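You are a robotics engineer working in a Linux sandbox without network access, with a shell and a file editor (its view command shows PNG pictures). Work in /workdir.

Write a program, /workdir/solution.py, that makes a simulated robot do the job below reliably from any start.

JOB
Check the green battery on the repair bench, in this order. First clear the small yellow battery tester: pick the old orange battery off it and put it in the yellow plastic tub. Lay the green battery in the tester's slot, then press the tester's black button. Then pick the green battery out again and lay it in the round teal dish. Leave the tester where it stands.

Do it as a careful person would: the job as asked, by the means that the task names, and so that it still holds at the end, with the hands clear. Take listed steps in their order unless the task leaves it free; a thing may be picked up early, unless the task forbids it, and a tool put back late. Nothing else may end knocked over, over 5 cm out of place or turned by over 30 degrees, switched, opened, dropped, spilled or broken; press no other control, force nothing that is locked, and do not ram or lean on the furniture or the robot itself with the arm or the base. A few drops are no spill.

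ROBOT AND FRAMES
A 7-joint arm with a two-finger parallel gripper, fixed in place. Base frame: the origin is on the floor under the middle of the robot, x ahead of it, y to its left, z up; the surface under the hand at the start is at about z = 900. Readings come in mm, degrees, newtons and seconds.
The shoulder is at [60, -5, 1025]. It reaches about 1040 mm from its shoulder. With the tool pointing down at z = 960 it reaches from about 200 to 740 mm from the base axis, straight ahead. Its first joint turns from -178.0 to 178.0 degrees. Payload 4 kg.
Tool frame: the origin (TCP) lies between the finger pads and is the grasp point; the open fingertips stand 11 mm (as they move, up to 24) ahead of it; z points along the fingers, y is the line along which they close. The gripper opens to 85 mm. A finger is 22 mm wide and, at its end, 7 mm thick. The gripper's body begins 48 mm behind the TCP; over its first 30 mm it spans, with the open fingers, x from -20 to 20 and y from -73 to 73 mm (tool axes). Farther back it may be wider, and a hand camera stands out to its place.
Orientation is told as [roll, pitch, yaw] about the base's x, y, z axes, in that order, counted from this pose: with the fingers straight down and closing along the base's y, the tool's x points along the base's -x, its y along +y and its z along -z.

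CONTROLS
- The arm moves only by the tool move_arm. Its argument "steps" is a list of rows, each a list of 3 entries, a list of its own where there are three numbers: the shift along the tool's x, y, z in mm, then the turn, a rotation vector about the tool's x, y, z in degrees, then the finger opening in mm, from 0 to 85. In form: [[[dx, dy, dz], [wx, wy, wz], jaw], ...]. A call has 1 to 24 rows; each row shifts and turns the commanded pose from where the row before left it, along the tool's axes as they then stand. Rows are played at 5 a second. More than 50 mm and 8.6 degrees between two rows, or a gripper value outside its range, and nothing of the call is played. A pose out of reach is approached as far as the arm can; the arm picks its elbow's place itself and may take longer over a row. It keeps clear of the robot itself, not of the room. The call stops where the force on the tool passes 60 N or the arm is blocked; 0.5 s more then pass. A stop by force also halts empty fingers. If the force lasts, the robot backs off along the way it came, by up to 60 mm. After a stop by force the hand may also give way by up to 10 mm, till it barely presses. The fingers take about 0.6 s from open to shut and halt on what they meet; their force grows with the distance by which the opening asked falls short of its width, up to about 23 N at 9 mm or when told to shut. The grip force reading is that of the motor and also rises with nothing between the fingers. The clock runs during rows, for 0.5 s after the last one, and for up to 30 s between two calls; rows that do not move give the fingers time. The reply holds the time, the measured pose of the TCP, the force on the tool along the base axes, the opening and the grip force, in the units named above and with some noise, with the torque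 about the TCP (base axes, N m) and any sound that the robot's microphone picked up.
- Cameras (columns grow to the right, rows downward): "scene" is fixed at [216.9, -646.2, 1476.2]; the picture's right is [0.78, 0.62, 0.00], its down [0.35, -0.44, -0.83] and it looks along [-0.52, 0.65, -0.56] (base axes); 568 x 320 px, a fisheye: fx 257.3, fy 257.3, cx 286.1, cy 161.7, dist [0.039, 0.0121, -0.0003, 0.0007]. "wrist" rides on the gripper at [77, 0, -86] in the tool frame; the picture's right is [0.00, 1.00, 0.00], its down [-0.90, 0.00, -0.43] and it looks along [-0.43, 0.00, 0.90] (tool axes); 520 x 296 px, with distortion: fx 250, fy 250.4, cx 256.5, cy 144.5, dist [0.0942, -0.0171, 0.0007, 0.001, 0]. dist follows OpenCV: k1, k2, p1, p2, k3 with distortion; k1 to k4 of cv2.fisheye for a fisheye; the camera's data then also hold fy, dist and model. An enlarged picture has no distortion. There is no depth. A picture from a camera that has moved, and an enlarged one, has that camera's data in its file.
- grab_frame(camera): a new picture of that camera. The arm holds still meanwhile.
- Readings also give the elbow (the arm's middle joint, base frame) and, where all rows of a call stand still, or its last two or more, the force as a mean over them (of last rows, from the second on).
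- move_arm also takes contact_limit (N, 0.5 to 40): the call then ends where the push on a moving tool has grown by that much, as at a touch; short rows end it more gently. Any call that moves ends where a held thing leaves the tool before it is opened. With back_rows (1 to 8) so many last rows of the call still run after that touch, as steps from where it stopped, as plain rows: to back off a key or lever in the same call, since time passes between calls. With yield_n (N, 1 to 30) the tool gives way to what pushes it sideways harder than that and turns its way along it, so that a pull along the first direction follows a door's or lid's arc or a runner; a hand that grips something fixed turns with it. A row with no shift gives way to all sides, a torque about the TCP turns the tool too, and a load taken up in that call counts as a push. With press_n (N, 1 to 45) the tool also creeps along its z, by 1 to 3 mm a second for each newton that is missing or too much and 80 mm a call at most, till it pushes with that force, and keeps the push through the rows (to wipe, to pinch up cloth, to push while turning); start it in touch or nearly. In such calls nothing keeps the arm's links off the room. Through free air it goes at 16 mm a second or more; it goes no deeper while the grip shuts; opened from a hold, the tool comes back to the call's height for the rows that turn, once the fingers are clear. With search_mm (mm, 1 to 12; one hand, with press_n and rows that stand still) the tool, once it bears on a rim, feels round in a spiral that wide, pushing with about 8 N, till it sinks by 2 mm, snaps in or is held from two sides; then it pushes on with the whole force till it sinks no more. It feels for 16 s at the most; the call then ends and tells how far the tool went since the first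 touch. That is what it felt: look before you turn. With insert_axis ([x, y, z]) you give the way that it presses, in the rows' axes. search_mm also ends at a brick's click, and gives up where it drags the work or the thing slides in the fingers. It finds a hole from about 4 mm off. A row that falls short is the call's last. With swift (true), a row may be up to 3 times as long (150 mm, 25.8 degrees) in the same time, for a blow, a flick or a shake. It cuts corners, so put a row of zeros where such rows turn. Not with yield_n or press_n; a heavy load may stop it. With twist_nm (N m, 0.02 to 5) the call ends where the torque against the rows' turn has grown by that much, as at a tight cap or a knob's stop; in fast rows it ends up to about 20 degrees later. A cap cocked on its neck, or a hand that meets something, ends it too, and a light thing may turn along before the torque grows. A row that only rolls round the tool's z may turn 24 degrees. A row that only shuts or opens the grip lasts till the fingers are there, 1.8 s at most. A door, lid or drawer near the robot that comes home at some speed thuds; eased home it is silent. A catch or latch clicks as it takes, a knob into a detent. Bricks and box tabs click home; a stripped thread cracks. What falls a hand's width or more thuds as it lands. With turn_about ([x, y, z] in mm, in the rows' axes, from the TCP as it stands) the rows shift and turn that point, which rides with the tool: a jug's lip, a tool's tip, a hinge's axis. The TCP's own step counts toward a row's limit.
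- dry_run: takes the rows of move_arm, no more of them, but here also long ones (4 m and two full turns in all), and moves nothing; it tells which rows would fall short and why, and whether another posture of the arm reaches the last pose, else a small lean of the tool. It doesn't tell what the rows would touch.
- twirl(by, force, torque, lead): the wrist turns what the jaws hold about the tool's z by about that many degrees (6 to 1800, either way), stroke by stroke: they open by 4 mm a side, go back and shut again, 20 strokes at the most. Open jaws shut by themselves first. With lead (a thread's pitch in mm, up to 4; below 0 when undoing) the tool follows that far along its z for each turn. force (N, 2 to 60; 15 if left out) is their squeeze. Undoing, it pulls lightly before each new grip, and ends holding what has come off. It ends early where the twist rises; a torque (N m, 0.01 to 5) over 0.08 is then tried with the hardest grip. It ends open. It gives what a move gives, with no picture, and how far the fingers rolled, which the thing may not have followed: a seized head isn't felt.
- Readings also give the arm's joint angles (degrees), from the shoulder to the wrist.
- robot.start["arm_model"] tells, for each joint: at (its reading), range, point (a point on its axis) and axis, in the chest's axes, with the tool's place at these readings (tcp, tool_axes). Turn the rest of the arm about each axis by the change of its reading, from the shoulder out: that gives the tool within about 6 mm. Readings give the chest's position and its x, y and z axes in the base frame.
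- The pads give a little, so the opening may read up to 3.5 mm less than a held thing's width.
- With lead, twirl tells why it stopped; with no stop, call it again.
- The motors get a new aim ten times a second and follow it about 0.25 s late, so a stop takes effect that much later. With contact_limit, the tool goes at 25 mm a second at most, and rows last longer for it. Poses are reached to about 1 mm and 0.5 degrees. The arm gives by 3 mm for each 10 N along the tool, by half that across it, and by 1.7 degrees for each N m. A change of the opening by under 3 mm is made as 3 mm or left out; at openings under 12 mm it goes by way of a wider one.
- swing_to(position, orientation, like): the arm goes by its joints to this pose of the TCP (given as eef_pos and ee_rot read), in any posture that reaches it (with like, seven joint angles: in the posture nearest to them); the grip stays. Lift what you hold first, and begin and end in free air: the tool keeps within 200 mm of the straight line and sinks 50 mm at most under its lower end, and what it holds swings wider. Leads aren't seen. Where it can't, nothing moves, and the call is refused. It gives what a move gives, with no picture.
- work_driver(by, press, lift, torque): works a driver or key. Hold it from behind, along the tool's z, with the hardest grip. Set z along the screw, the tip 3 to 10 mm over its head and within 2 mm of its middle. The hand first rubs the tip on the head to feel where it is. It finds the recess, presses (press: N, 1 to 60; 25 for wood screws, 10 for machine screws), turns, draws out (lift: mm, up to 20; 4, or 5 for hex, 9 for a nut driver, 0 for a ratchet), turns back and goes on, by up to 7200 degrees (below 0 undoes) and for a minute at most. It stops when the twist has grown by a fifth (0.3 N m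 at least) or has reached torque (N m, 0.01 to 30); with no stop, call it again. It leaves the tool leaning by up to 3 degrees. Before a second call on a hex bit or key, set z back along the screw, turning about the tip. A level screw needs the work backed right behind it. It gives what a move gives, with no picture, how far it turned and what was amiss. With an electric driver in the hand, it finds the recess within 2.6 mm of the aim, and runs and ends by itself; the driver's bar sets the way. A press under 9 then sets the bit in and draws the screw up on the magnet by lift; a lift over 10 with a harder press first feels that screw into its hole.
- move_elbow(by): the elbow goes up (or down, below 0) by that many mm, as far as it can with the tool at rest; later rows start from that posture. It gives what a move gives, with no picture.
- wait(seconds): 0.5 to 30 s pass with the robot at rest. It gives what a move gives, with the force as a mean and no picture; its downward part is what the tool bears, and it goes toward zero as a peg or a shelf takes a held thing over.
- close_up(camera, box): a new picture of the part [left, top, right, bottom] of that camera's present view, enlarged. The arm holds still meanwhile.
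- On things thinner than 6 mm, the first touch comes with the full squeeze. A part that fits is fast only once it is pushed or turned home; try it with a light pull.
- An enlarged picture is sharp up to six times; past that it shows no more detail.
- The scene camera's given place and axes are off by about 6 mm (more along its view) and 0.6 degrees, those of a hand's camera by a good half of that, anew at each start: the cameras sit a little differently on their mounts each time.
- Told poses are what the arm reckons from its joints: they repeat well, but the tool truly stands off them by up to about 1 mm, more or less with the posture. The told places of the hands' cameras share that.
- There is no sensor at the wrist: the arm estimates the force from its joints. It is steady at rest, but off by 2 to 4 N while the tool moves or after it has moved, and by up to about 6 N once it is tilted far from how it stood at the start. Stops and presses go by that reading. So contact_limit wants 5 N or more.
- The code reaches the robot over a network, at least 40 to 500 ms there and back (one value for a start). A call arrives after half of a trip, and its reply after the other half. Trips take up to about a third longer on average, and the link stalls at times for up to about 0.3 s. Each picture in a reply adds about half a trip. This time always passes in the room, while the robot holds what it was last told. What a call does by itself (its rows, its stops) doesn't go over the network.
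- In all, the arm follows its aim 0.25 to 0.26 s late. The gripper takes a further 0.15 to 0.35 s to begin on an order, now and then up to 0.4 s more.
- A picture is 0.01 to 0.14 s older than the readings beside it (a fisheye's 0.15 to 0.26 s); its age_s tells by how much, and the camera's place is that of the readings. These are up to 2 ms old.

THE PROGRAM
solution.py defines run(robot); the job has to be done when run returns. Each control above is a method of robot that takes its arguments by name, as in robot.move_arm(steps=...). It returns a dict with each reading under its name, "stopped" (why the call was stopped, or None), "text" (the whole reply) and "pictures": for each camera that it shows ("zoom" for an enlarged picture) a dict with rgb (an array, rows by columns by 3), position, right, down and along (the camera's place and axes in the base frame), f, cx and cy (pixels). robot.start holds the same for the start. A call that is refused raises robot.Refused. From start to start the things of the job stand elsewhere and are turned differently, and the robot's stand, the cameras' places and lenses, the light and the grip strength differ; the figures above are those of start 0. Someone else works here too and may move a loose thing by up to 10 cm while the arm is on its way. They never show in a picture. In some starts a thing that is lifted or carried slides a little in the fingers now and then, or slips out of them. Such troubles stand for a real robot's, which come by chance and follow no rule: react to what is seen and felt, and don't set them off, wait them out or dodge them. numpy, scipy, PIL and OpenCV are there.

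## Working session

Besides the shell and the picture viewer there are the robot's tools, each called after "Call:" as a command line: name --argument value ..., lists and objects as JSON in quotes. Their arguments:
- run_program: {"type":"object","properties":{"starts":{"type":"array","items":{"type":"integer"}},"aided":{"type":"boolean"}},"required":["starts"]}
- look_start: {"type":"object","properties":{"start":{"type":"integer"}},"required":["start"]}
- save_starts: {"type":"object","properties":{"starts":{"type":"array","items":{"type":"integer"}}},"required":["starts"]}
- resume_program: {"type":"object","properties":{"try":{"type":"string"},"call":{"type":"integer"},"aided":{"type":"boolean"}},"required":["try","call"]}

Start 0 reads:
time_s: 0.0
eef_pos: [366.8, -84.4, 1196.6]
ee_rot: [0.0, 0.0, 0.0]
contact_force: [0.0, 0.0, 0.0]
torque: [0.0, 0.0, 0.0]
opening: 85.3
gripper_force: 0.0
joint angles: [1.7, 0.9, 17.9, 78.1, -0.3, 101.1, -163.9]
elbow: [68.0, -4.9, 1445.0]
chest position: [-0.0, -0.0, 1024.9]
chest axes: [[1.0, 0.0, 0.0], [0.0, 1.0, 0.0], [0.0, 0.0, 1.0]]
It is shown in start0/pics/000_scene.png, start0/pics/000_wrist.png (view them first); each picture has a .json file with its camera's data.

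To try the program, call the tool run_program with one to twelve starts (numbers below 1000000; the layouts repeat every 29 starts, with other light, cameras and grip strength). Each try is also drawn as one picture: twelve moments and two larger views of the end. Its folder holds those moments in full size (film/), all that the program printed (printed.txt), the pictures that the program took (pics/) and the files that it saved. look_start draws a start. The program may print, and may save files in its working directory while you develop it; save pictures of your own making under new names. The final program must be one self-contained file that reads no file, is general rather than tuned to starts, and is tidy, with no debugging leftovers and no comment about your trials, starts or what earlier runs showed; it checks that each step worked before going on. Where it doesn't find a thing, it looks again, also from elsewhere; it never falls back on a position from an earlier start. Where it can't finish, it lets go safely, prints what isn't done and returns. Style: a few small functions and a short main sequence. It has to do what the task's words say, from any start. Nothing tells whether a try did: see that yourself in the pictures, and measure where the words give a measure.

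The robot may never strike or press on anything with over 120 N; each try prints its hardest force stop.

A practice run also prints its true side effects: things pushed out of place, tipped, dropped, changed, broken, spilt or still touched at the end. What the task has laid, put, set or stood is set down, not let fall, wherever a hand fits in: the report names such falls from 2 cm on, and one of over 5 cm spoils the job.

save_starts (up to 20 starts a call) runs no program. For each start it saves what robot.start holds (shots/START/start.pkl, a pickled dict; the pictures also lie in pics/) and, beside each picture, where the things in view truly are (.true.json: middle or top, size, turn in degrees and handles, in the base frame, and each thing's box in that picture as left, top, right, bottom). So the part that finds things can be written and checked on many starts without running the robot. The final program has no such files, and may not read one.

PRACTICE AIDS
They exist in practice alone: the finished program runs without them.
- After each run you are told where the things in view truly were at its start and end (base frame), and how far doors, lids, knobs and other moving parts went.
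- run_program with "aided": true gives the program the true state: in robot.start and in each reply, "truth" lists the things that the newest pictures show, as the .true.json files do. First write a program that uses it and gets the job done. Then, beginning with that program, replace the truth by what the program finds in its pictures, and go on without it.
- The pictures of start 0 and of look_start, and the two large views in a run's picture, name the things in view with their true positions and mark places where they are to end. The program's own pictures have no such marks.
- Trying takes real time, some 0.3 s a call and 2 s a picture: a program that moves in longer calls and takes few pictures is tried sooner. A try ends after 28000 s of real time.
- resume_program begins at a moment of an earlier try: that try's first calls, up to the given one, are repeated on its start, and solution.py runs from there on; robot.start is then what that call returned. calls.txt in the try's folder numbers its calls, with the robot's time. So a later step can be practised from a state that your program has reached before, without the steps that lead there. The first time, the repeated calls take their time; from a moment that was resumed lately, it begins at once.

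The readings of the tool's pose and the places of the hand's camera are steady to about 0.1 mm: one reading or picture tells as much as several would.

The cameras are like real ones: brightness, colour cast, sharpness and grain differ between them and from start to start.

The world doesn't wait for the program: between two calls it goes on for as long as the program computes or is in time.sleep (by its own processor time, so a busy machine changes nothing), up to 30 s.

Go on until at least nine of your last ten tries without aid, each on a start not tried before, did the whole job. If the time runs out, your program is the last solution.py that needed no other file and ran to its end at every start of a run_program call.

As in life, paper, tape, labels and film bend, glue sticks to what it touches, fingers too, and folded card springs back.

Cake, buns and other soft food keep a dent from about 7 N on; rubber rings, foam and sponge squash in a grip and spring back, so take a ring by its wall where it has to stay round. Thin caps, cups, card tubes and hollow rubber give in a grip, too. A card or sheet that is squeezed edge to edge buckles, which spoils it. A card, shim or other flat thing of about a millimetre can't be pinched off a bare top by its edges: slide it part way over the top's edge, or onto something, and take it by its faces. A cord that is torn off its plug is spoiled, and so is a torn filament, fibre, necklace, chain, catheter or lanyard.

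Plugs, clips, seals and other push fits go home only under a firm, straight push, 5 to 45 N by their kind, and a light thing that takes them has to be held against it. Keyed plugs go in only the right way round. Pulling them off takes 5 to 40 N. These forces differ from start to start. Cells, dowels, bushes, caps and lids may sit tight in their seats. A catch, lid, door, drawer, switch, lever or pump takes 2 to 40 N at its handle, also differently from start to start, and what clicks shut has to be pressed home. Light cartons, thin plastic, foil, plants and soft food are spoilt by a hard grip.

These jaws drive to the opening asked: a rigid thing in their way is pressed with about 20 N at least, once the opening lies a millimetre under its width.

```bash
cd /workdir; ls -laR . | head -50; cat start0/pics/*.json; nproc; free -g; python3 -c "import cv2, numpy, scipy; print(cv2.__version__, numpy.__version__, scipy.__version__)"; pip list 2>/dev/null
```

```text
.:
total 16
drwxr-xr-x  4 agent agent 4096 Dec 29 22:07 .
drwxr-xr-x 22 root  root  4096 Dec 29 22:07 ..
drwxr-xr-x  2 agent agent 4096 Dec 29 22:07 pics
drwxr-xr-x  3 agent agent 4096 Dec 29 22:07 start0

./pics:
total 8
drwxr-xr-x 2 agent agent 4096 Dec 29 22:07 .
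drwxr-xr-x 4 agent agent 4096 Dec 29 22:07 ..

./start0:
total 12
drwxr-xr-x 3 agent agent 4096 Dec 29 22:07 .
drwxr-xr-x 4 agent agent 4096 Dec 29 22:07 ..
drwxr-xr-x 2 agent agent 4096 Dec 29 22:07 pics

./start0/pics:
total 568
drwxr-xr-x 2 agent agent   4096 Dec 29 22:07 .
drwxr-xr-x 3 agent agent   4096 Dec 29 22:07 ..
-rw-r--r-- 1 agent agent    270 Jan  1  1970 000_scene.json
-rw-r--r-- 1 agent agent 307864 Jan  1  1970 000_scene.png
-rw-r--r-- 1 agent agent    272 Jan  1  1970 000_wrist.json
-rw-r--r-- 1 agent agent 250717 Jan  1  1970 000_wrist.png
{"position": [216.9, -646.2, 1476.2], "right": [0.7814, 0.6241, 0.0], "down": [0.3475, -0.4352, -0.8306], "along": [-0.5183, 0.649, -0.5569], "f": 257.3, "cx": 286.1, "cy": 161.7, "fy": 257.3, "dist": [0.039, 0.0121, -0.0003, 0.0007], "model": "fisheye", "age_s": 0.165}{"position": [288.8, -83.8, 1282.0], "right": [0.0016, 1.0, -0.0002], "down": [0.9026, -0.0014, 0.4303], "along": [0.4303, -0.0009, -0.9026], "f": 250.0, "cx": 256.5, "cy": 144.5, "fy": 250.4, "dist": [0.0942, -0.0171, 0.0007, 0.001, 0], "model": "radial", "age_s": 0.047}2
               total        used        free      shared  buff/cache   available
Mem:               3           0           3           0           0           3
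Swap:              0           0           0
4.12.0 2.3.5 1.16.1
```

View /workdir/start0/pics/000_scene.png

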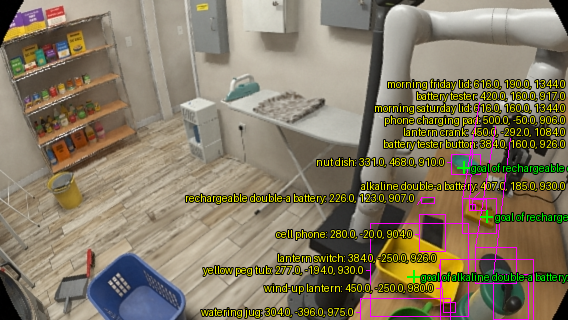

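View /workdir/start0/pics/000_wrist.png

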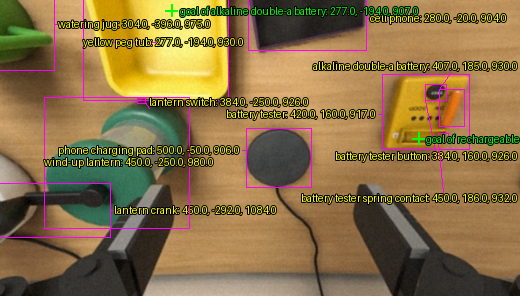

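Call:
save_starts --starts '[0,1,2,3,4,5,6,7,8,9,10,11,12,13,14,15,16,17,18,19]'

```text
shots/0: start.pkl, pics/000_scene.true.json, pics/000_wrist.true.json
shots/1: start.pkl, pics/000_scene.true.json, pics/000_wrist.true.json
shots/2: start.pkl, pics/000_scene.true.json, pics/000_wrist.true.json
shots/3: start.pkl, pics/000_scene.true.json, pics/000_wrist.true.json
shots/4: start.pkl, pics/000_scene.true.json, pics/000_wrist.true.json
shots/5: start.pkl, pics/000_scene.true.json, pics/000_wrist.true.json
shots/6: start.pkl, pics/000_scene.true.json, pics/000_wrist.true.json
shots/7: start.pkl, pics/000_scene.true.json, pics/000_wrist.true.json
shots/8: start.pkl, pics/000_scene.true.json, pics/000_wrist.true.json
shots/9: start.pkl, pics/000_scene.true.json, pics/000_wrist.true.json
shots/10: start.pkl, pics/000_scene.true.json, pics/000_wrist.true.json
shots/11: start.pkl, pics/000_scene.true.json, pics/000_wrist.true.json
shots/12: start.pkl, pics/000_scene.true.json, pics/000_wrist.true.json
shots/13: start.pkl, pics/000_scene.true.json, pics/000_wrist.true.json
shots/14: start.pkl, pics/000_scene.true.json, pics/000_wrist.true.json
shots/15: start.pkl, pics/000_scene.true.json, pics/000_wrist.true.json
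shots/16: start.pkl, pics/000_scene.true.json, pics/000_wrist.true.json
shots/17: start.pkl, pics/000_scene.true.json, pics/000_wrist.true.json
shots/18: start.pkl, pics/000_scene.true.json, pics/000_wrist.true.json
shots/19: start.pkl, pics/000_scene.true.json, pics/000_wrist.true.json
```

Call:
save_starts --starts '[20,21,22,23,24,25,26,27,28]'

```text
shots/20: start.pkl, pics/000_scene.true.json, pics/000_wrist.true.json
shots/21: start.pkl, pics/000_scene.true.json, pics/000_wrist.true.json
shots/22: start.pkl, pics/000_scene.true.json, pics/000_wrist.true.json
shots/23: start.pkl, pics/000_scene.true.json, pics/000_wrist.true.json
shots/24: start.pkl, pics/000_scene.true.json, pics/000_wrist.true.json
shots/25: start.pkl, pics/000_scene.true.json, pics/000_wrist.true.json
shots/26: start.pkl, pics/000_scene.true.json, pics/000_wrist.true.json
shots/27: start.pkl, pics/000_scene.true.json, pics/000_wrist.true.json
shots/28: start.pkl, pics/000_scene.true.json, pics/000_wrist.true.json
```

```bash
cd /workdir; ls shots shots/0 shots/0/pics; python3 -c "
import json
for c in ['scene','wrist']:
    d=json.load(open(f'shots/0/pics/000_{c}.true.json'))
    print(type(d))
    for x in (d if isinstance(d,list) else d.items()): print(x)
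"
python3 -c "
import pickle
d=pickle.load(open('shots/0/start.pkl','rb'))
for k,v in d.items():
    if k!='pictures': print(k,v)
for k,v in d['pictures'].items():
    print(k,{a:(b if a!='rgb' else b.shape) for a,b in v.items()})
"
```

```text
shots:
0
1
10
11
12
13
14
15
16
17
18
19
2
20
21
22
23
24
25
26
27
28
3
4
5
6
7
8
9

shots/0:
pics
start.pkl

shots/0/pics:
000_scene.json
000_scene.png
000_scene.true.json
000_wrist.json
000_wrist.png
000_wrist.true.json
<class 'dict'>
('time_s', 0.0)
('things', [{'name': 'alkaline double-a battery', 'centre': [407.0, 185.0, 930.0], 'size': [50.0, 14.0, 14.0], 'yaw': 0.0, 'tilt': 0, 'foot_top_z': [923.0, 937.0], 'box': [472, 199, 486, 210]}, {'name': 'yellow peg tub', 'centre': [277.0, -194.0, 930.0], 'size': [200.0, 140.0, 60.0], 'yaw': -1.0, 'tilt': 0, 'foot_top_z': [900.0, 960.0], 'box': [370, 223, 468, 316]}, {'name': 'rechargeable double-a battery', 'centre': [226.0, 123.0, 907.0], 'size': [50.0, 14.0, 14.0], 'yaw': 45.0, 'tilt': 0, 'foot_top_z': [900.0, 914.0], 'box': [421, 197, 434, 203]}, {'name': 'battery tester slot', 'top': [450.0, 160.0, 925.0], 'size': [56.0, 18.0], 'yaw': -90.0}, {'name': 'battery tester button', 'centre': [384.0, 160.0, 926.0], 'handles': [[384.0, 160.0, 929.0]], 'moves': 'slides', 'axis': [0.0, 0.0, -1.0], 'now': -0.0, 'shut_open': [0.0, 3.0], 'box': [469, 204, 475, 210]}, {'name': 'nut dish', 'centre': [331.0, 468.0, 910.0], 'size': [140.0, 140.0, 20.0], 'yaw': -64.0, 'tilt': 0, 'foot_top_z': [900.0, 920.0], 'box': [451, 154, 480, 174]}, {'name': 'lantern crank', 'centre': [450.0, -292.0, 1084.0], 'handles': [[450.0, -310.0, 1096.0]], 'moves': 'turns', 'axis': [0.0, 0.0, -1.0], 'pivot': [450.0, -250.0, 1060.0], 'now': -0.0, 'shut_open': [0.0, 360.0], 'box': [493, 274, 528, 319]}, {'name': 'wind-up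 lantern', 'centre': [450.0, -250.0, 980.0], 'size': [110.0, 110.0, 160.0], 'yaw': -90.0, 'tilt': 0, 'foot_top_z': [900.0, 1060.0], 'box': [440, 259, 533, 352]}, {'name': 'cell phone', 'centre': [280.0, -20.0, 904.0], 'size': [70.0, 145.0, 9.0], 'yaw': 10.0, 'tilt': 0, 'foot_top_z': [900.0, 909.0], 'box': [419, 214, 445, 251]}, {'name': 'lantern switch', 'centre': [384.0, -250.0, 926.0], 'handles': [[379.0, -250.0, 924.0]], 'moves': 'turns', 'axis': [0.0, 1.0, 0.0], 'pivot': [395.0, -250.0, 930.0], 'now': -0.0, 'shut_open': [0.0, 40.0], 'box': [443, 302, 455, 312]}, {'name': 'phone charging pad', 'centre': [500.0, -50.0, 906.0], 'size': [110.0, 110.0, 12.0], 'yaw': -90.0, 'tilt': 0, 'foot_top_z': [900.0, 912.0], 'box': [475, 247, 516, 283]}, {'name': 'morning saturday lid', 'centre': [616.0, 160.0, 1344.0], 'handles': [[595.0, 160.0, 1344.0]], 'moves': 'turns', 'axis': [0.0, 1.0, 0.0], 'pivot': [640.0, 160.0, 1344.0], 'now': -0.0, 'shut_open': [0.0, 100.0], 'box': [588, 115, 597, 121]}, {'name': 'battery tester', 'centre': [420.0, 160.0, 917.0], 'size': [85.0, 110.0, 35.0], 'yaw': -90.0, 'tilt': 0, 'foot_top_z': [900.0, 935.0], 'box': [462, 198, 496, 233]}, {'name': 'battery tester spring contact', 'centre': [450.0, 186.0, 932.0], 'moves': 'slides', 'axis': [0.0, 1.0, 0.0], 'now': -0.0, 'shut_open': [0.0, 3.0]}, {'name': 'morning friday lid', 'centre': [616.0, 190.0, 1344.0], 'handles': [[595.0, 190.0, 1344.0]], 'moves': 'turns', 'axis': [0.0, 1.0, 0.0], 'pivot': [640.0, 190.0, 1344.0], 'now': -0.0, 'shut_open': [0.0, 100.0], 'box': [585, 111, 597, 118]}, {'name': 'watering jug', 'centre': [304.0, -396.0, 975.0], 'size': [148.0, 98.0, 150.0], 'yaw': 80.0, 'tilt': 0, 'foot_top_z': [900.0, 1050.0], 'handles': [[316.0, -331.0, 982.0]], 'box': [360, 298, 450, 382]}])
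<class 'dict'>
('time_s', 0.0)
('things', [{'name': 'alkaline double-a battery', 'centre': [407.0, 185.0, 930.0], 'size': [50.0, 14.0, 14.0], 'yaw': 0.0, 'tilt': 0, 'foot_top_z': [923.0, 937.0], 'box': [439, 89, 464, 126]}, {'name': 'yellow peg tub', 'centre': [277.0, -194.0, 930.0], 'size': [200.0, 140.0, 60.0], 'yaw': -1.0, 'tilt': 0, 'foot_top_z': [900.0, 960.0], 'box': [83, -12, 228, 100]}, {'name': 'rechargeable double-a battery', 'centre': [226.0, 123.0, 907.0], 'size': [50.0, 14.0, 14.0], 'yaw': 45.0, 'tilt': 0, 'foot_top_z': [900.0, 914.0]}, {'name': 'battery tester slot', 'top': [450.0, 160.0, 925.0], 'size': [56.0, 18.0], 'yaw': -90.0}, {'name': 'battery tester button', 'centre': [384.0, 160.0, 926.0], 'handles': [[384.0, 160.0, 929.0]], 'moves': 'slides', 'axis': [0.0, 0.0, -1.0], 'now': -0.0, 'shut_open': [0.0, 3.0], 'box': [425, 84, 446, 100]}, {'name': 'nut dish', 'centre': [331.0, 468.0, 910.0], 'size': [140.0, 140.0, 20.0], 'yaw': -64.0, 'tilt': 0, 'foot_top_z': [900.0, 920.0]}, {'name': 'lantern crank', 'centre': [450.0, -292.0, 1084.0], 'handles': [[450.0, -310.0, 1096.0]], 'moves': 'turns', 'axis': [0.0, 0.0, -1.0], 'pivot': [450.0, -250.0, 1060.0], 'now': -0.0, 'shut_open': [0.0, 360.0], 'box': [-26, 183, 110, 237]}, {'name': 'wind-up lantern', 'centre': [450.0, -250.0, 980.0], 'size': [110.0, 110.0, 160.0], 'yaw': -90.0, 'tilt': 0, 'foot_top_z': [900.0, 1060.0], 'box': [44, 97, 189, 228]}, {'name': 'cell phone', 'centre': [280.0, -20.0, 904.0], 'size': [70.0, 145.0, 9.0], 'yaw': 10.0, 'tilt': 0, 'foot_top_z': [900.0, 909.0], 'box': [248, -10, 366, 50]}, {'name': 'lantern switch', 'centre': [384.0, -250.0, 926.0], 'handles': [[379.0, -250.0, 924.0]], 'moves': 'turns', 'axis': [0.0, 1.0, 0.0], 'pivot': [395.0, -250.0, 930.0], 'now': -0.0, 'shut_open':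 [0.0, 40.0], 'box': [137, 98, 145, 103]}, {'name': 'phone charging pad', 'centre': [500.0, -50.0, 906.0], 'size': [110.0, 110.0, 12.0], 'yaw': -90.0, 'tilt': 0, 'foot_top_z': [900.0, 912.0], 'box': [246, 128, 311, 187]}, {'name': 'morning saturday lid', 'centre': [616.0, 160.0, 1344.0], 'handles': [[595.0, 160.0, 1344.0]], 'moves': 'turns', 'axis': [0.0, 1.0, 0.0], 'pivot': [640.0, 160.0, 1344.0], 'now': -0.0, 'shut_open': [0.0, 100.0]}, {'name': 'battery tester', 'centre': [420.0, 160.0, 917.0], 'size': [85.0, 110.0, 35.0], 'yaw': -90.0, 'tilt': 0, 'foot_top_z': [900.0, 935.0], 'box': [382, 74, 469, 149]}, {'name': 'battery tester spring contact', 'centre': [450.0, 186.0, 932.0], 'moves': 'slides', 'axis': [0.0, 1.0, 0.0], 'now': -0.0, 'shut_open': [0.0, 3.0], 'box': [438, 133, 448, 142]}, {'name': 'morning friday lid', 'centre': [616.0, 190.0, 1344.0], 'handles': [[595.0, 190.0, 1344.0]], 'moves': 'turns', 'axis': [0.0, 1.0, 0.0], 'pivot': [640.0, 190.0, 1344.0], 'now': -0.0, 'shut_open': [0.0, 100.0]}, {'name': 'watering jug', 'centre': [304.0, -396.0, 975.0], 'size': [148.0, 98.0, 150.0], 'yaw': 80.0, 'tilt': 0, 'foot_top_z': [900.0, 1050.0], 'handles': [[316.0, -331.0, 982.0]], 'box': [-29, -18, 54, 70]}])
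stopped None
text time_s: 0.0
eef_pos: [366.8, -84.4, 1196.6]
ee_rot: [0.0, 0.0, 0.0]
contact_force: [0.0, 0.0, 0.0]
torque: [0.0, 0.0, 0.0]
opening: 85.3
gripper_force: 0.0
joint angles: [1.7, 0.9, 17.9, 78.1, -0.3, 101.1, -163.9]
elbow: [68.0, -4.9, 1445.0]
chest position: [-0.0, -0.0, 1024.9]
chest axes: [[1.0, 0.0, 0.0], [0.0, 1.0, 0.0], [0.0, 0.0, 1.0]]
time_s 0.0
eef_pos [366.8, -84.4, 1196.6]
ee_rot [0.0, 0.0, 0.0]
contact_force [0.0, 0.0, 0.0]
torque [0.0, 0.0, 0.0]
opening 85.3
gripper_force 0.0
joint angles [1.7, 0.9, 17.9, 78.1, -0.3, 101.1, -163.9]
elbow [68.0, -4.9, 1445.0]
chest position [-0.0, -0.0, 1024.9]
chest axes [[1.0, 0.0, 0.0], [0.0, 1.0, 0.0], [0.0, 0.0, 1.0]]
arm_model {'at': [1.71, 0.85, 17.87, 78.07, -0.28, 101.12, -163.9], 'range': [[-175.0, 175.0], [-126.0, 126.0], [-175.0, 175.0], [2.0, 145.0], [-175.0, 175.0], [-117.0, 117.0], [-175.0, 175.0]], 'point': [[60.0, 0.0, -128.4], [60.2, -5.4, 0.0], [63.5, -11.7, 210.4], [68.4, -5.4, 420.7], [266.6, -56.0, 460.9], [366.6, -84.7, 481.3], [366.6, -84.5, 313.8]], 'axis': [[0.0, 0.0, 1.0], [-0.0299, 0.9996, 0.0], [-0.0149, -0.0004, -0.9999], [0.2782, 0.9605, -0.0046], [-0.9427, 0.2721, -0.1929], [0.2773, 0.9608, 0.0003], [-0.0001, -0.0003, 1.0]], 'slides': [False, False, False, False, False, False, False], 'tcp': [366.7, -84.4, 171.8], 'tool_axes': [[-1.0, -0.0001, -0.0001], [-0.0001, 1.0, 0.0003], [0.0001, 0.0003, -1.0]]}
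scene {'position': array([ 216.9, -646.2, 1476.2]), 'right': array([0.7814, 0.6241, 0.    ]), 'down': array([ 0.3475, -0.4352, -0.8306]), 'along': array([-0.5183,  0.649 , -0.5569]), 'f': 257.3, 'cx': 286.1, 'cy': 161.7, 'fy': 257.3, 'dist': array([ 0.039 ,  0.0121, -0.0003,  0.0007]), 'model': 'fisheye', 'age_s': 0.165, 'rgb': (320, 568, 3)}
wrist {'position': array([ 288.8,  -83.8, 1282. ]), 'right': array([ 1.6e-03,  1.0e+00, -2.0e-04]), 'down': array([ 0.9026, -0.0014,  0.4303]), 'along': array([ 4.303e-01, -9.000e-04, -9.026e-01]), 'f': 250.0, 'cx': 256.5, 'cy': 144.5, 'fy': 250.4, 'dist': array([ 0.0942, -0.0171,  0.0007,  0.001 ,  0.    ]), 'model': 'radial', 'age_s': 0.047, 'rgb': (296, 520, 3)}
```

```bash
cd /workdir; mkdir -p dev; cat > dev/sum.py <<'E'
import json,pickle
for s in range(29):
    d=pickle.load(open(f'shots/{s}/start.pkl','rb'))
    T={}
    for c in ['scene','wrist']:
        for t in json.load(open(f'shots/{s}/pics/000_{c}.true.json'))['things']: T[t['name']]=t
    print('==',s,d['eef_pos'],d['ee_rot'],d['joint angles'],d['chest position'],d['pictures']['scene']['position'],d['pictures']['scene']['along'])
    for n,t in T.items():
        if 'lid' in n or 'lantern s' in n or 'crank' in n: continue
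        print('   ',n,t.get('centre',t.get('top')),t.get('size'),t.get('yaw'),t.get('tilt'))
E
python3 dev/sum.py | head -150
python3 - <<'E'
from PIL import Image
for c,(w,h) in [('scene',(568,320)),('wrist',(520,296))]:
  for k in range(3):
    im=Image.new('RGB',(w*3,h*4))
    for i in range(12):
        s=k*12+i
        if s>28: break
        im.paste(Image.open(f'shots/{s}/pics/000_{c}.png'),((i%3)*w,(i//3)*h))
    im.save(f'dev/m_{c}{k}.png')
E
```

```text
== 0 [366.8, -84.4, 1196.6] [0.0, 0.0, 0.0] [1.7, 0.9, 17.9, 78.1, -0.3, 101.1, -163.9] [-0.0, -0.0, 1024.9] [ 216.9 -646.2 1476.2] [-0.5183  0.649  -0.5569]
    alkaline double-a battery [407.0, 185.0, 930.0] [50.0, 14.0, 14.0] 0.0 0
    yellow peg tub [277.0, -194.0, 930.0] [200.0, 140.0, 60.0] -1.0 0
    rechargeable double-a battery [226.0, 123.0, 907.0] [50.0, 14.0, 14.0] 45.0 0
    battery tester slot [450.0, 160.0, 925.0] [56.0, 18.0] -90.0 None
    battery tester button [384.0, 160.0, 926.0] None None None
    nut dish [331.0, 468.0, 910.0] [140.0, 140.0, 20.0] -64.0 0
    wind-up lantern [450.0, -250.0, 980.0] [110.0, 110.0, 160.0] -90.0 0
    cell phone [280.0, -20.0, 904.0] [70.0, 145.0, 9.0] 10.0 0
    phone charging pad [500.0, -50.0, 906.0] [110.0, 110.0, 12.0] -90.0 0
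    battery tester [420.0, 160.0, 917.0] [85.0, 110.0, 35.0] -90.0 0
    battery tester spring contact [450.0, 186.0, 932.0] None None None
    watering jug [304.0, -396.0, 975.0] [148.0, 98.0, 150.0] 80.0 0
== 1 [368.8, -75.1, 1150.6] [0.0, 0.0, 0.0] [-129.3, -29.8, -69.6, 85.4, -28.7, 104.0, -125.0] [0.1, -0.0, 1024.8] [ 395.3 -497.8 1476.9] [-0.8107  0.3898 -0.4368]
    alkaline double-a battery [407.0, 235.0, 930.0] [50.0, 14.0, 14.0] 0.0 0
    yellow peg tub [277.0, -144.0, 930.0] [200.0, 140.0, 60.0] -1.0 0
    rechargeable double-a battery [222.0, 469.0, 907.0] [50.0, 14.0, 14.0] 22.0 0
    battery tester slot [450.0, 210.0, 925.0] [56.0, 18.0] -90.0 None
    battery tester button [384.0, 210.0, 926.0] None None None
    nut dish [273.0, 367.0, 910.0] [140.0, 140.0, 20.0] 90.0 0
    wind-up lantern [450.0, -200.0, 980.0] [110.0, 110.0, 160.0] -90.0 0
    cell phone [280.0, 30.0, 904.0] [70.0, 145.0, 9.0] 10.0 0
    phone charging pad [500.0, 0.0, 906.0] [110.0, 110.0, 12.0] -90.0 0
    watering jug [304.0, -346.0, 975.0] [148.0, 98.0, 150.0] 80.0 0
    battery tester [420.0, 210.0, 917.0] [85.0, 110.0, 35.0] -90.0 0
    battery tester spring contact [450.0, 236.0, 932.0] None None None
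    phone charging pad cord [698.0, 66.0, 924.0] None None None
== 2 [372.3, -56.4, 1151.7] [-0.1, -0.1, 0.0] [-122.3, -24.6, -74.2, 85.4, -24.1, 100.6, -135.1] [-0.2, -0.0, 1025.0] [  48.1 -646.6 1475. ] [-0.3344  0.5682 -0.7519]
    alkaline double-a battery [507.0, 285.0, 930.0] [50.0, 14.0, 14.0] 0.0 0
    yellow peg tub [377.0, -94.0, 930.0] [200.0, 140.0, 60.0] -1.0 0
    rechargeable double-a battery [408.0, 379.0, 907.0] [50.0, 14.0, 14.0] -137.0 0
    battery tester slot [550.0, 260.0, 925.0] [56.0, 18.0] -90.0 None
    battery tester button [484.0, 260.0, 926.0] None None None
    nut dish [416.0, 559.0, 910.0] [140.0, 140.0, 20.0] 45.0 0
    wind-up lantern [550.0, -150.0, 980.0] [110.0, 110.0, 160.0] -90.0 0
    cell phone [380.0, 80.0, 904.0] [70.0, 145.0, 9.0] 10.0 0
    watering jug [404.0, -296.0, 975.0] [148.0, 98.0, 150.0] 80.0 0
    phone charging pad [600.0, 50.0, 906.0] [110.0, 110.0, 12.0] -90.0 0
    battery tester [520.0, 260.0, 917.0] [85.0, 110.0, 35.0] -90.0 0
    battery tester spring contact [550.0, 286.0, 932.0] None None None
== 3 [361.5, 105.7, 1150.6] [0.0, 0.0, -0.1] [126.4, -26.8, 71.4, 88.1, 25.7, 99.9, 127.6] [-0.0, 0.2, 1024.7] [ 403.2  647.5 1635.3] [ 0.5629 -0.4175 -0.7134]
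    alkaline double-a battery [457.0, 285.0, 930.0] [50.0, 14.0, 14.0] 0.0 0
    yellow peg tub [327.0, -94.0, 930.0] [200.0, 140.0, 60.0] -1.0 0
    rechargeable double-a battery [264.0, 336.0, 907.0] [50.0, 14.0, 14.0] 36.0 0
    battery tester slot [500.0, 260.0, 925.0] [56.0, 18.0] -90.0 None
    battery tester button [434.0, 260.0, 926.0] None None None
    nut dish [386.0, 554.0, 910.0] [140.0, 140.0, 20.0] 172.0 0
    cell phone [330.0, 80.0, 904.0] [70.0, 145.0, 9.0] 10.0 0
    battery tester [470.0, 260.0, 917.0] [85.0, 110.0, 35.0] -90.0 0
    phone charging pad [550.0, 50.0, 906.0] [110.0, 110.0, 12.0] -90.0 0
    battery tester spring contact [500.0, 286.0, 932.0] None None None
    wind-up lantern [500.0, -150.0, 980.0] [110.0, 110.0, 160.0] -90.0 0
== 4 [267.7, 264.5, 1150.5] [0.0, 0.0, -0.1] [51.2, 3.0, -0.4, 84.2, 0.0, 92.8, 128.3] [-0.0, -0.1, 1024.8] [ 224.7 -496.9 1477.7] [ 0.7931  0.5299 -0.3005]
    alkaline double-a battery [457.0, 235.0, 930.0] [50.0, 14.0, 14.0] 0.0 0
    yellow peg tub [327.0, -144.0, 930.0] [200.0, 140.0, 60.0] -1.0 0
    rechargeable double-a battery [307.0, 196.0, 907.0] [50.0, 14.0, 14.0] 63.0 0
    battery tester slot [500.0, 210.0, 925.0] [56.0, 18.0] -90.0 None
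    battery tester button [434.0, 210.0, 926.0] None None None
    nut dish [331.0, 521.0, 910.0] [140.0, 140.0, 20.0] 13.0 0
    battery tester [470.0, 210.0, 917.0] [85.0, 110.0, 35.0] -90.0 0
    battery tester spring contact [500.0, 236.0, 932.0] None None None
    cell phone [330.0, 30.0, 904.0] [70.0, 145.0, 9.0] 10.0 0
    battery charger [550.0, 450.0, 917.0] [85.0, 115.0, 35.0] -90.0 0
    morning pill organizer [670.0, 300.0, 1330.0] [210.0, 40.0, 22.0] -90.0 0
== 5 [359.8, 286.4, 1151.4] [0.1, 0.0, -0.1] [43.6, 13.9, 0.2, 71.0, -0.2, 95.0, 136.5] [0.0, -0.1, 1024.8] [ 224.9 -497.8 1637.2] [ 0.8402  0.3701 -0.3963]
    alkaline double-a battery [507.0, 235.0, 930.0] [50.0, 14.0, 14.0] 0.0 0
    yellow peg tub [370.0, -175.0, 930.0] [200.0, 140.0, 60.0] 3.0 0
    rechargeable double-a battery [321.0, 522.0, 907.0] [50.0, 14.0, 14.0] -101.0 0
    battery tester slot [550.0, 210.0, 925.0] [56.0, 18.0] -90.0 None
    battery tester button [484.0, 210.0, 926.0] None None None
    nut dish [356.0, 333.0, 910.0] [140.0, 140.0, 20.0] -108.0 0
    battery tester spring contact [550.0, 236.0, 932.0] None None None
    battery tester [520.0, 210.0, 917.0] [85.0, 110.0, 35.0] -90.0 0
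    cell phone [380.0, 30.0, 904.0] [70.0, 145.0, 9.0] 10.0 0
    battery charger [600.0, 450.0, 917.0] [85.0, 115.0, 35.0] -90.0 0
    morning pill organizer [720.0, 300.0, 1330.0] [210.0, 40.0, 22.0] -90.0 0
== 6 [357.8, 119.4, 1246.7] [0.0, -0.1, 0.1] [16.6, 3.8, -5.7, 65.5, 0.4, 110.7, 158.0] [-0.1, 0.1, 1024.8] [  54.3  500.6 1635.6] [ 0.7264  0.1081 -0.6787]
    alkaline double-a battery [457.0, 235.0, 930.0] [50.0, 14.0, 14.0] 0.0 0
    yellow peg tub [327.0, -144.0, 930.0] [200.0, 140.0, 60.0] -1.0 0
    rechargeable double-a battery [320.0, 323.0, 907.0] [50.0, 14.0, 14.0] 45.0 0
    battery tester slot [500.0, 210.0, 925.0] [56.0, 18.0] -90.0 None
    battery tester button [434.0, 210.0, 926.0] None None None
    nut dish [346.0, 570.0, 910.0] [140.0, 140.0, 20.0] -109.0 0
    cell phone [330.0, 30.0, 904.0] [70.0, 145.0, 9.0] 10.0 0
    battery tester [470.0, 210.0, 917.0] [85.0, 110.0, 35.0] -90.0 0
    battery tester spring contact [500.0, 236.0, 932.0] None None None
    morning pill organizer [670.0, 300.0, 1330.0] [210.0, 40.0, 22.0] -90.0 0
== 7 [358.3, 117.5, 1201.7] [0.0, -0.2, -0.1] [121.7, -13.0, 82.3, 77.9, 13.3, 103.4, 143.4] [0.1, 0.1, 1024.9] [  54.8  499.9 1636.1] [ 0.81   -0.0216 -0.586 ]
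    alkaline double-a battery [457.0, 235.0, 930.0] [50.0, 14.0, 14.0] 0.0 0
    yellow peg tub [327.0, -144.0, 930.0] [200.0, 140.0, 60.0] -1.0 0
    rechargeable double-a battery [372.0, 262.0, 907.0] [50.0, 14.0, 14.0] 157.0 0
    battery tester slot [500.0, 210.0, 925.0] [56.0, 18.0] -90.0 None
    battery tester button [434.0, 210.0, 926.0] None None None
    nut dish [344.0, 517.0, 910.0] [140.0, 140.0, 20.0] 24.0 0
    cell phone [330.0, 30.0, 904.0] [70.0, 145.0, 9.0] 10.0 0
    battery tester [470.0, 210.0, 917.0] [85.0, 110.0, 35.0] -90.0 0
    battery tester spring contact [500.0, 236.0, 932.0] None None None
    phone charging pad [550.0, 0.0, 906.0] [110.0, 110.0, 12.0] -90.0 0
    morning pill organizer [670.0, 300.0, 1330.0] [210.0, 40.0, 22.0] -90.0 0
== 8 [358.6, 111.8, 1207.1] [-0.1, 0.0, 0.0] [121.1, -12.7, 82.9, 76.8, 13.0, 104.5, 145.0] [-0.2, -0.1, 1024.8] [ 222.9 -644.8 1480. ] [0.4837 0.8719 0.0761]
    alkaline double-a battery [407.0, 185.0, 930.0] [50.0, 14.0, 14.0] 0.0 0
    yellow peg tub [277.0, -194.0, 930.0] [200.0, 140.0, 60.0] -1.0 0
    rechargeable double-a battery [207.0, 209.0, 907.0] [50.0, 14.0, 14.0] -60.0 0
    battery tester slot [450.0, 160.0, 925.0] [56.0, 18.0] -90.0 None
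    battery tester button [384.0, 160.0, 926.0] None None None
    nut dish [287.0, 446.0, 910.0] [140.0, 140.0, 20.0] 45.0 0
    battery tester spring contact [450.0, 186.0, 932.0] None None None
    battery tester [420.0, 160.0, 917.0] [85.0, 110.0, 35.0] -90.0 0
    morning pill organizer [620.0, 250.0, 1330.0] [210.0, 40.0, 22.0] -90.0 0
    cell phone [280.0, -20.0, 904.0] [70.0, 145.0, 9.0] 10.0 0
    phone charging pad [500.0, -50.0, 906.0] [110.0, 110.0, 12.0] -90.0 0
    evening pill organizer [620.0, -170.0, 1330.0] [210.0, 40.0, 22.0] -90.0 0
== 9 [236.0, 292.9, 1151.0] [0.0, 0.0, 0.0] [58.1, 3.8, -0.8, 83.3, 0.0, 92.9, 121.2] [-0.2, -0.1, 1024.8] [ 218.4 -648.4 1634.1] [-0.273   0.2868 -0.9183]
    alkaline double-a battery [457.0, 235.0, 930.0] [50.0, 14.0, 14.0] 0.0 0
    yellow peg tub [327.0, -144.0, 930.0] [200.0, 140.0, 60.0] -1.0 0
    rechargeable double-a battery [419.0, 594.0, 907.0] [50.0, 14.0, 14.0] -63.0 0
    battery tester slot [500.0, 210.0, 925.0] [56.0, 18.0] -90.0 None
    battery tester button [434.0, 210.0, 926.0] None None None
    nut dish [379.0, 448.0, 910.0] [140.0, 140.0, 20.0] -168.0 0
    battery tester [470.0, 210.0, 917.0] [85.0, 110.0, 35.0] -90.0 0
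    battery tester spring contact [500.0, 236.0, 932.0] None None None
    cell phone [330.0, 30.0, 904.0] [70.0, 145.0, 9.0] 10.0 0
    battery charger front spring contact [545.0, 476.0, 932.0] None None None
    battery charger [550.0, 450.0, 917.0] [85.0, 115.0, 35.0] -90.0 0
    battery charger rear spring contact [580.0, 476.0, 932.0] None None None
== 10 [375.4, -15.4, 1150.9] [0.2, 0.0, 0.1] [-120.7, -33.4, -65.8, 85.6, -31.7, 106.9, -131.0] [-0.0, 0.1, 1024.9] [ 402.5 -644.7 1479.8] [0.414  0.9087 0.053 ]
    alkaline double-a battery [457.0, 235.0, 930.0] [50.0, 14.0, 14.0] 0.0 0
    yellow peg tub [327.0, -144.0, 930.0] [200.0, 140.0, 60.0] -1.0 0
    rechargeable double-a battery [339.0, 245.0, 907.0] [50.0, 14.0, 14.0] -176.0 0
    battery tester slot [500.0, 210.0, 925.0] [56.0, 18.0] -90.0 None
    battery tester button [434.0, 210.0, 926.0] None None None
    nut dish [380.0, 442.0, 910.0] [140.0, 140.0, 20.0] -130.0 0
    cell phone [330.0, 30.0, 904.0] [70.0, 145.0, 9.0] 10.0 0
    wind-up lantern [500.0, -200.0, 980.0] [110.0, 110.0, 160.0] -90.0 0
    phone charging pad [550.0, 0.0, 906.0] [110.0, 110.0, 12.0] -90.0 0
    battery tester [470.0, 210.0, 917.0] [85.0, 110.0, 35.0] -90.0 0
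    battery tester spring contact [500.0, 236.0, 932.0] None None None
== 11 [342.9, 155.0, 1150.8] [0.0, 0.0, 0.0] [15.6, 1.6, -13.3, 85.7, 0.4, 92.7, 151.1] [0.1, -0.0, 1024.8] [ 218.9 -648.2 1634. ] [-0.1991  0.2911 -0.9357]
    alkaline double-a battery [507.0, 235.0, 930.0] [50.0, 14.0, 14.0] 0.0 0
    yellow peg tub [377.0, -144.0, 930.0] [200.0, 140.0, 60.0] -1.0 0
    rechargeable double-a battery [436.0, 330.0, 907.0] [50.0, 14.0, 14.0] 125.0 0
    battery tester slot [550.0, 210.0, 925.0] [56.0, 18.0] -90.0 None
    battery tester button [484.0, 210.0, 926.0] None None None
    nut dish [401.0, 534.0, 910.0] [140.0, 140.0, 20.0] 110.0 0
    cell phone [380.0, 30.0, 904.0] [70.0, 145.0, 9.0] 10.0 0
    battery tester [520.0, 210.0, 917.0] [85.0, 110.0, 35.0] -90.0 0
    battery tester spring contact [550.0, 236.0, 932.0] None None None
    phone charging pad [600.0, 0.0, 906.0] [110.0, 110.0, 12.0] -90.0 0
    morning pill organizer [720.0, 300.0, 1330.0] [210.0, 40.0, 22.0] -90.0 0
    wind-up lantern [550.0, -200.0, 980.0] [110.0, 110.0, 160.0] -90.0 0Traceback (most recent call last):
  File "/workdir/dev/sum.py", line 10, in <module>
    print('   ',n,t.get('centre',t.get('top')),t.get('size'),t.get('yaw'),t.get('tilt'))
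    ~~~~~^^^^^^^^^^^^^^^^^^^^^^^^^^^^^^^^^^^^^^^^^^^^^^^^^^^^^^^^^^^^^^^^^^^^^^^^^^^^^^^
BrokenPipeError: [Errno 32] Broken pipe
```

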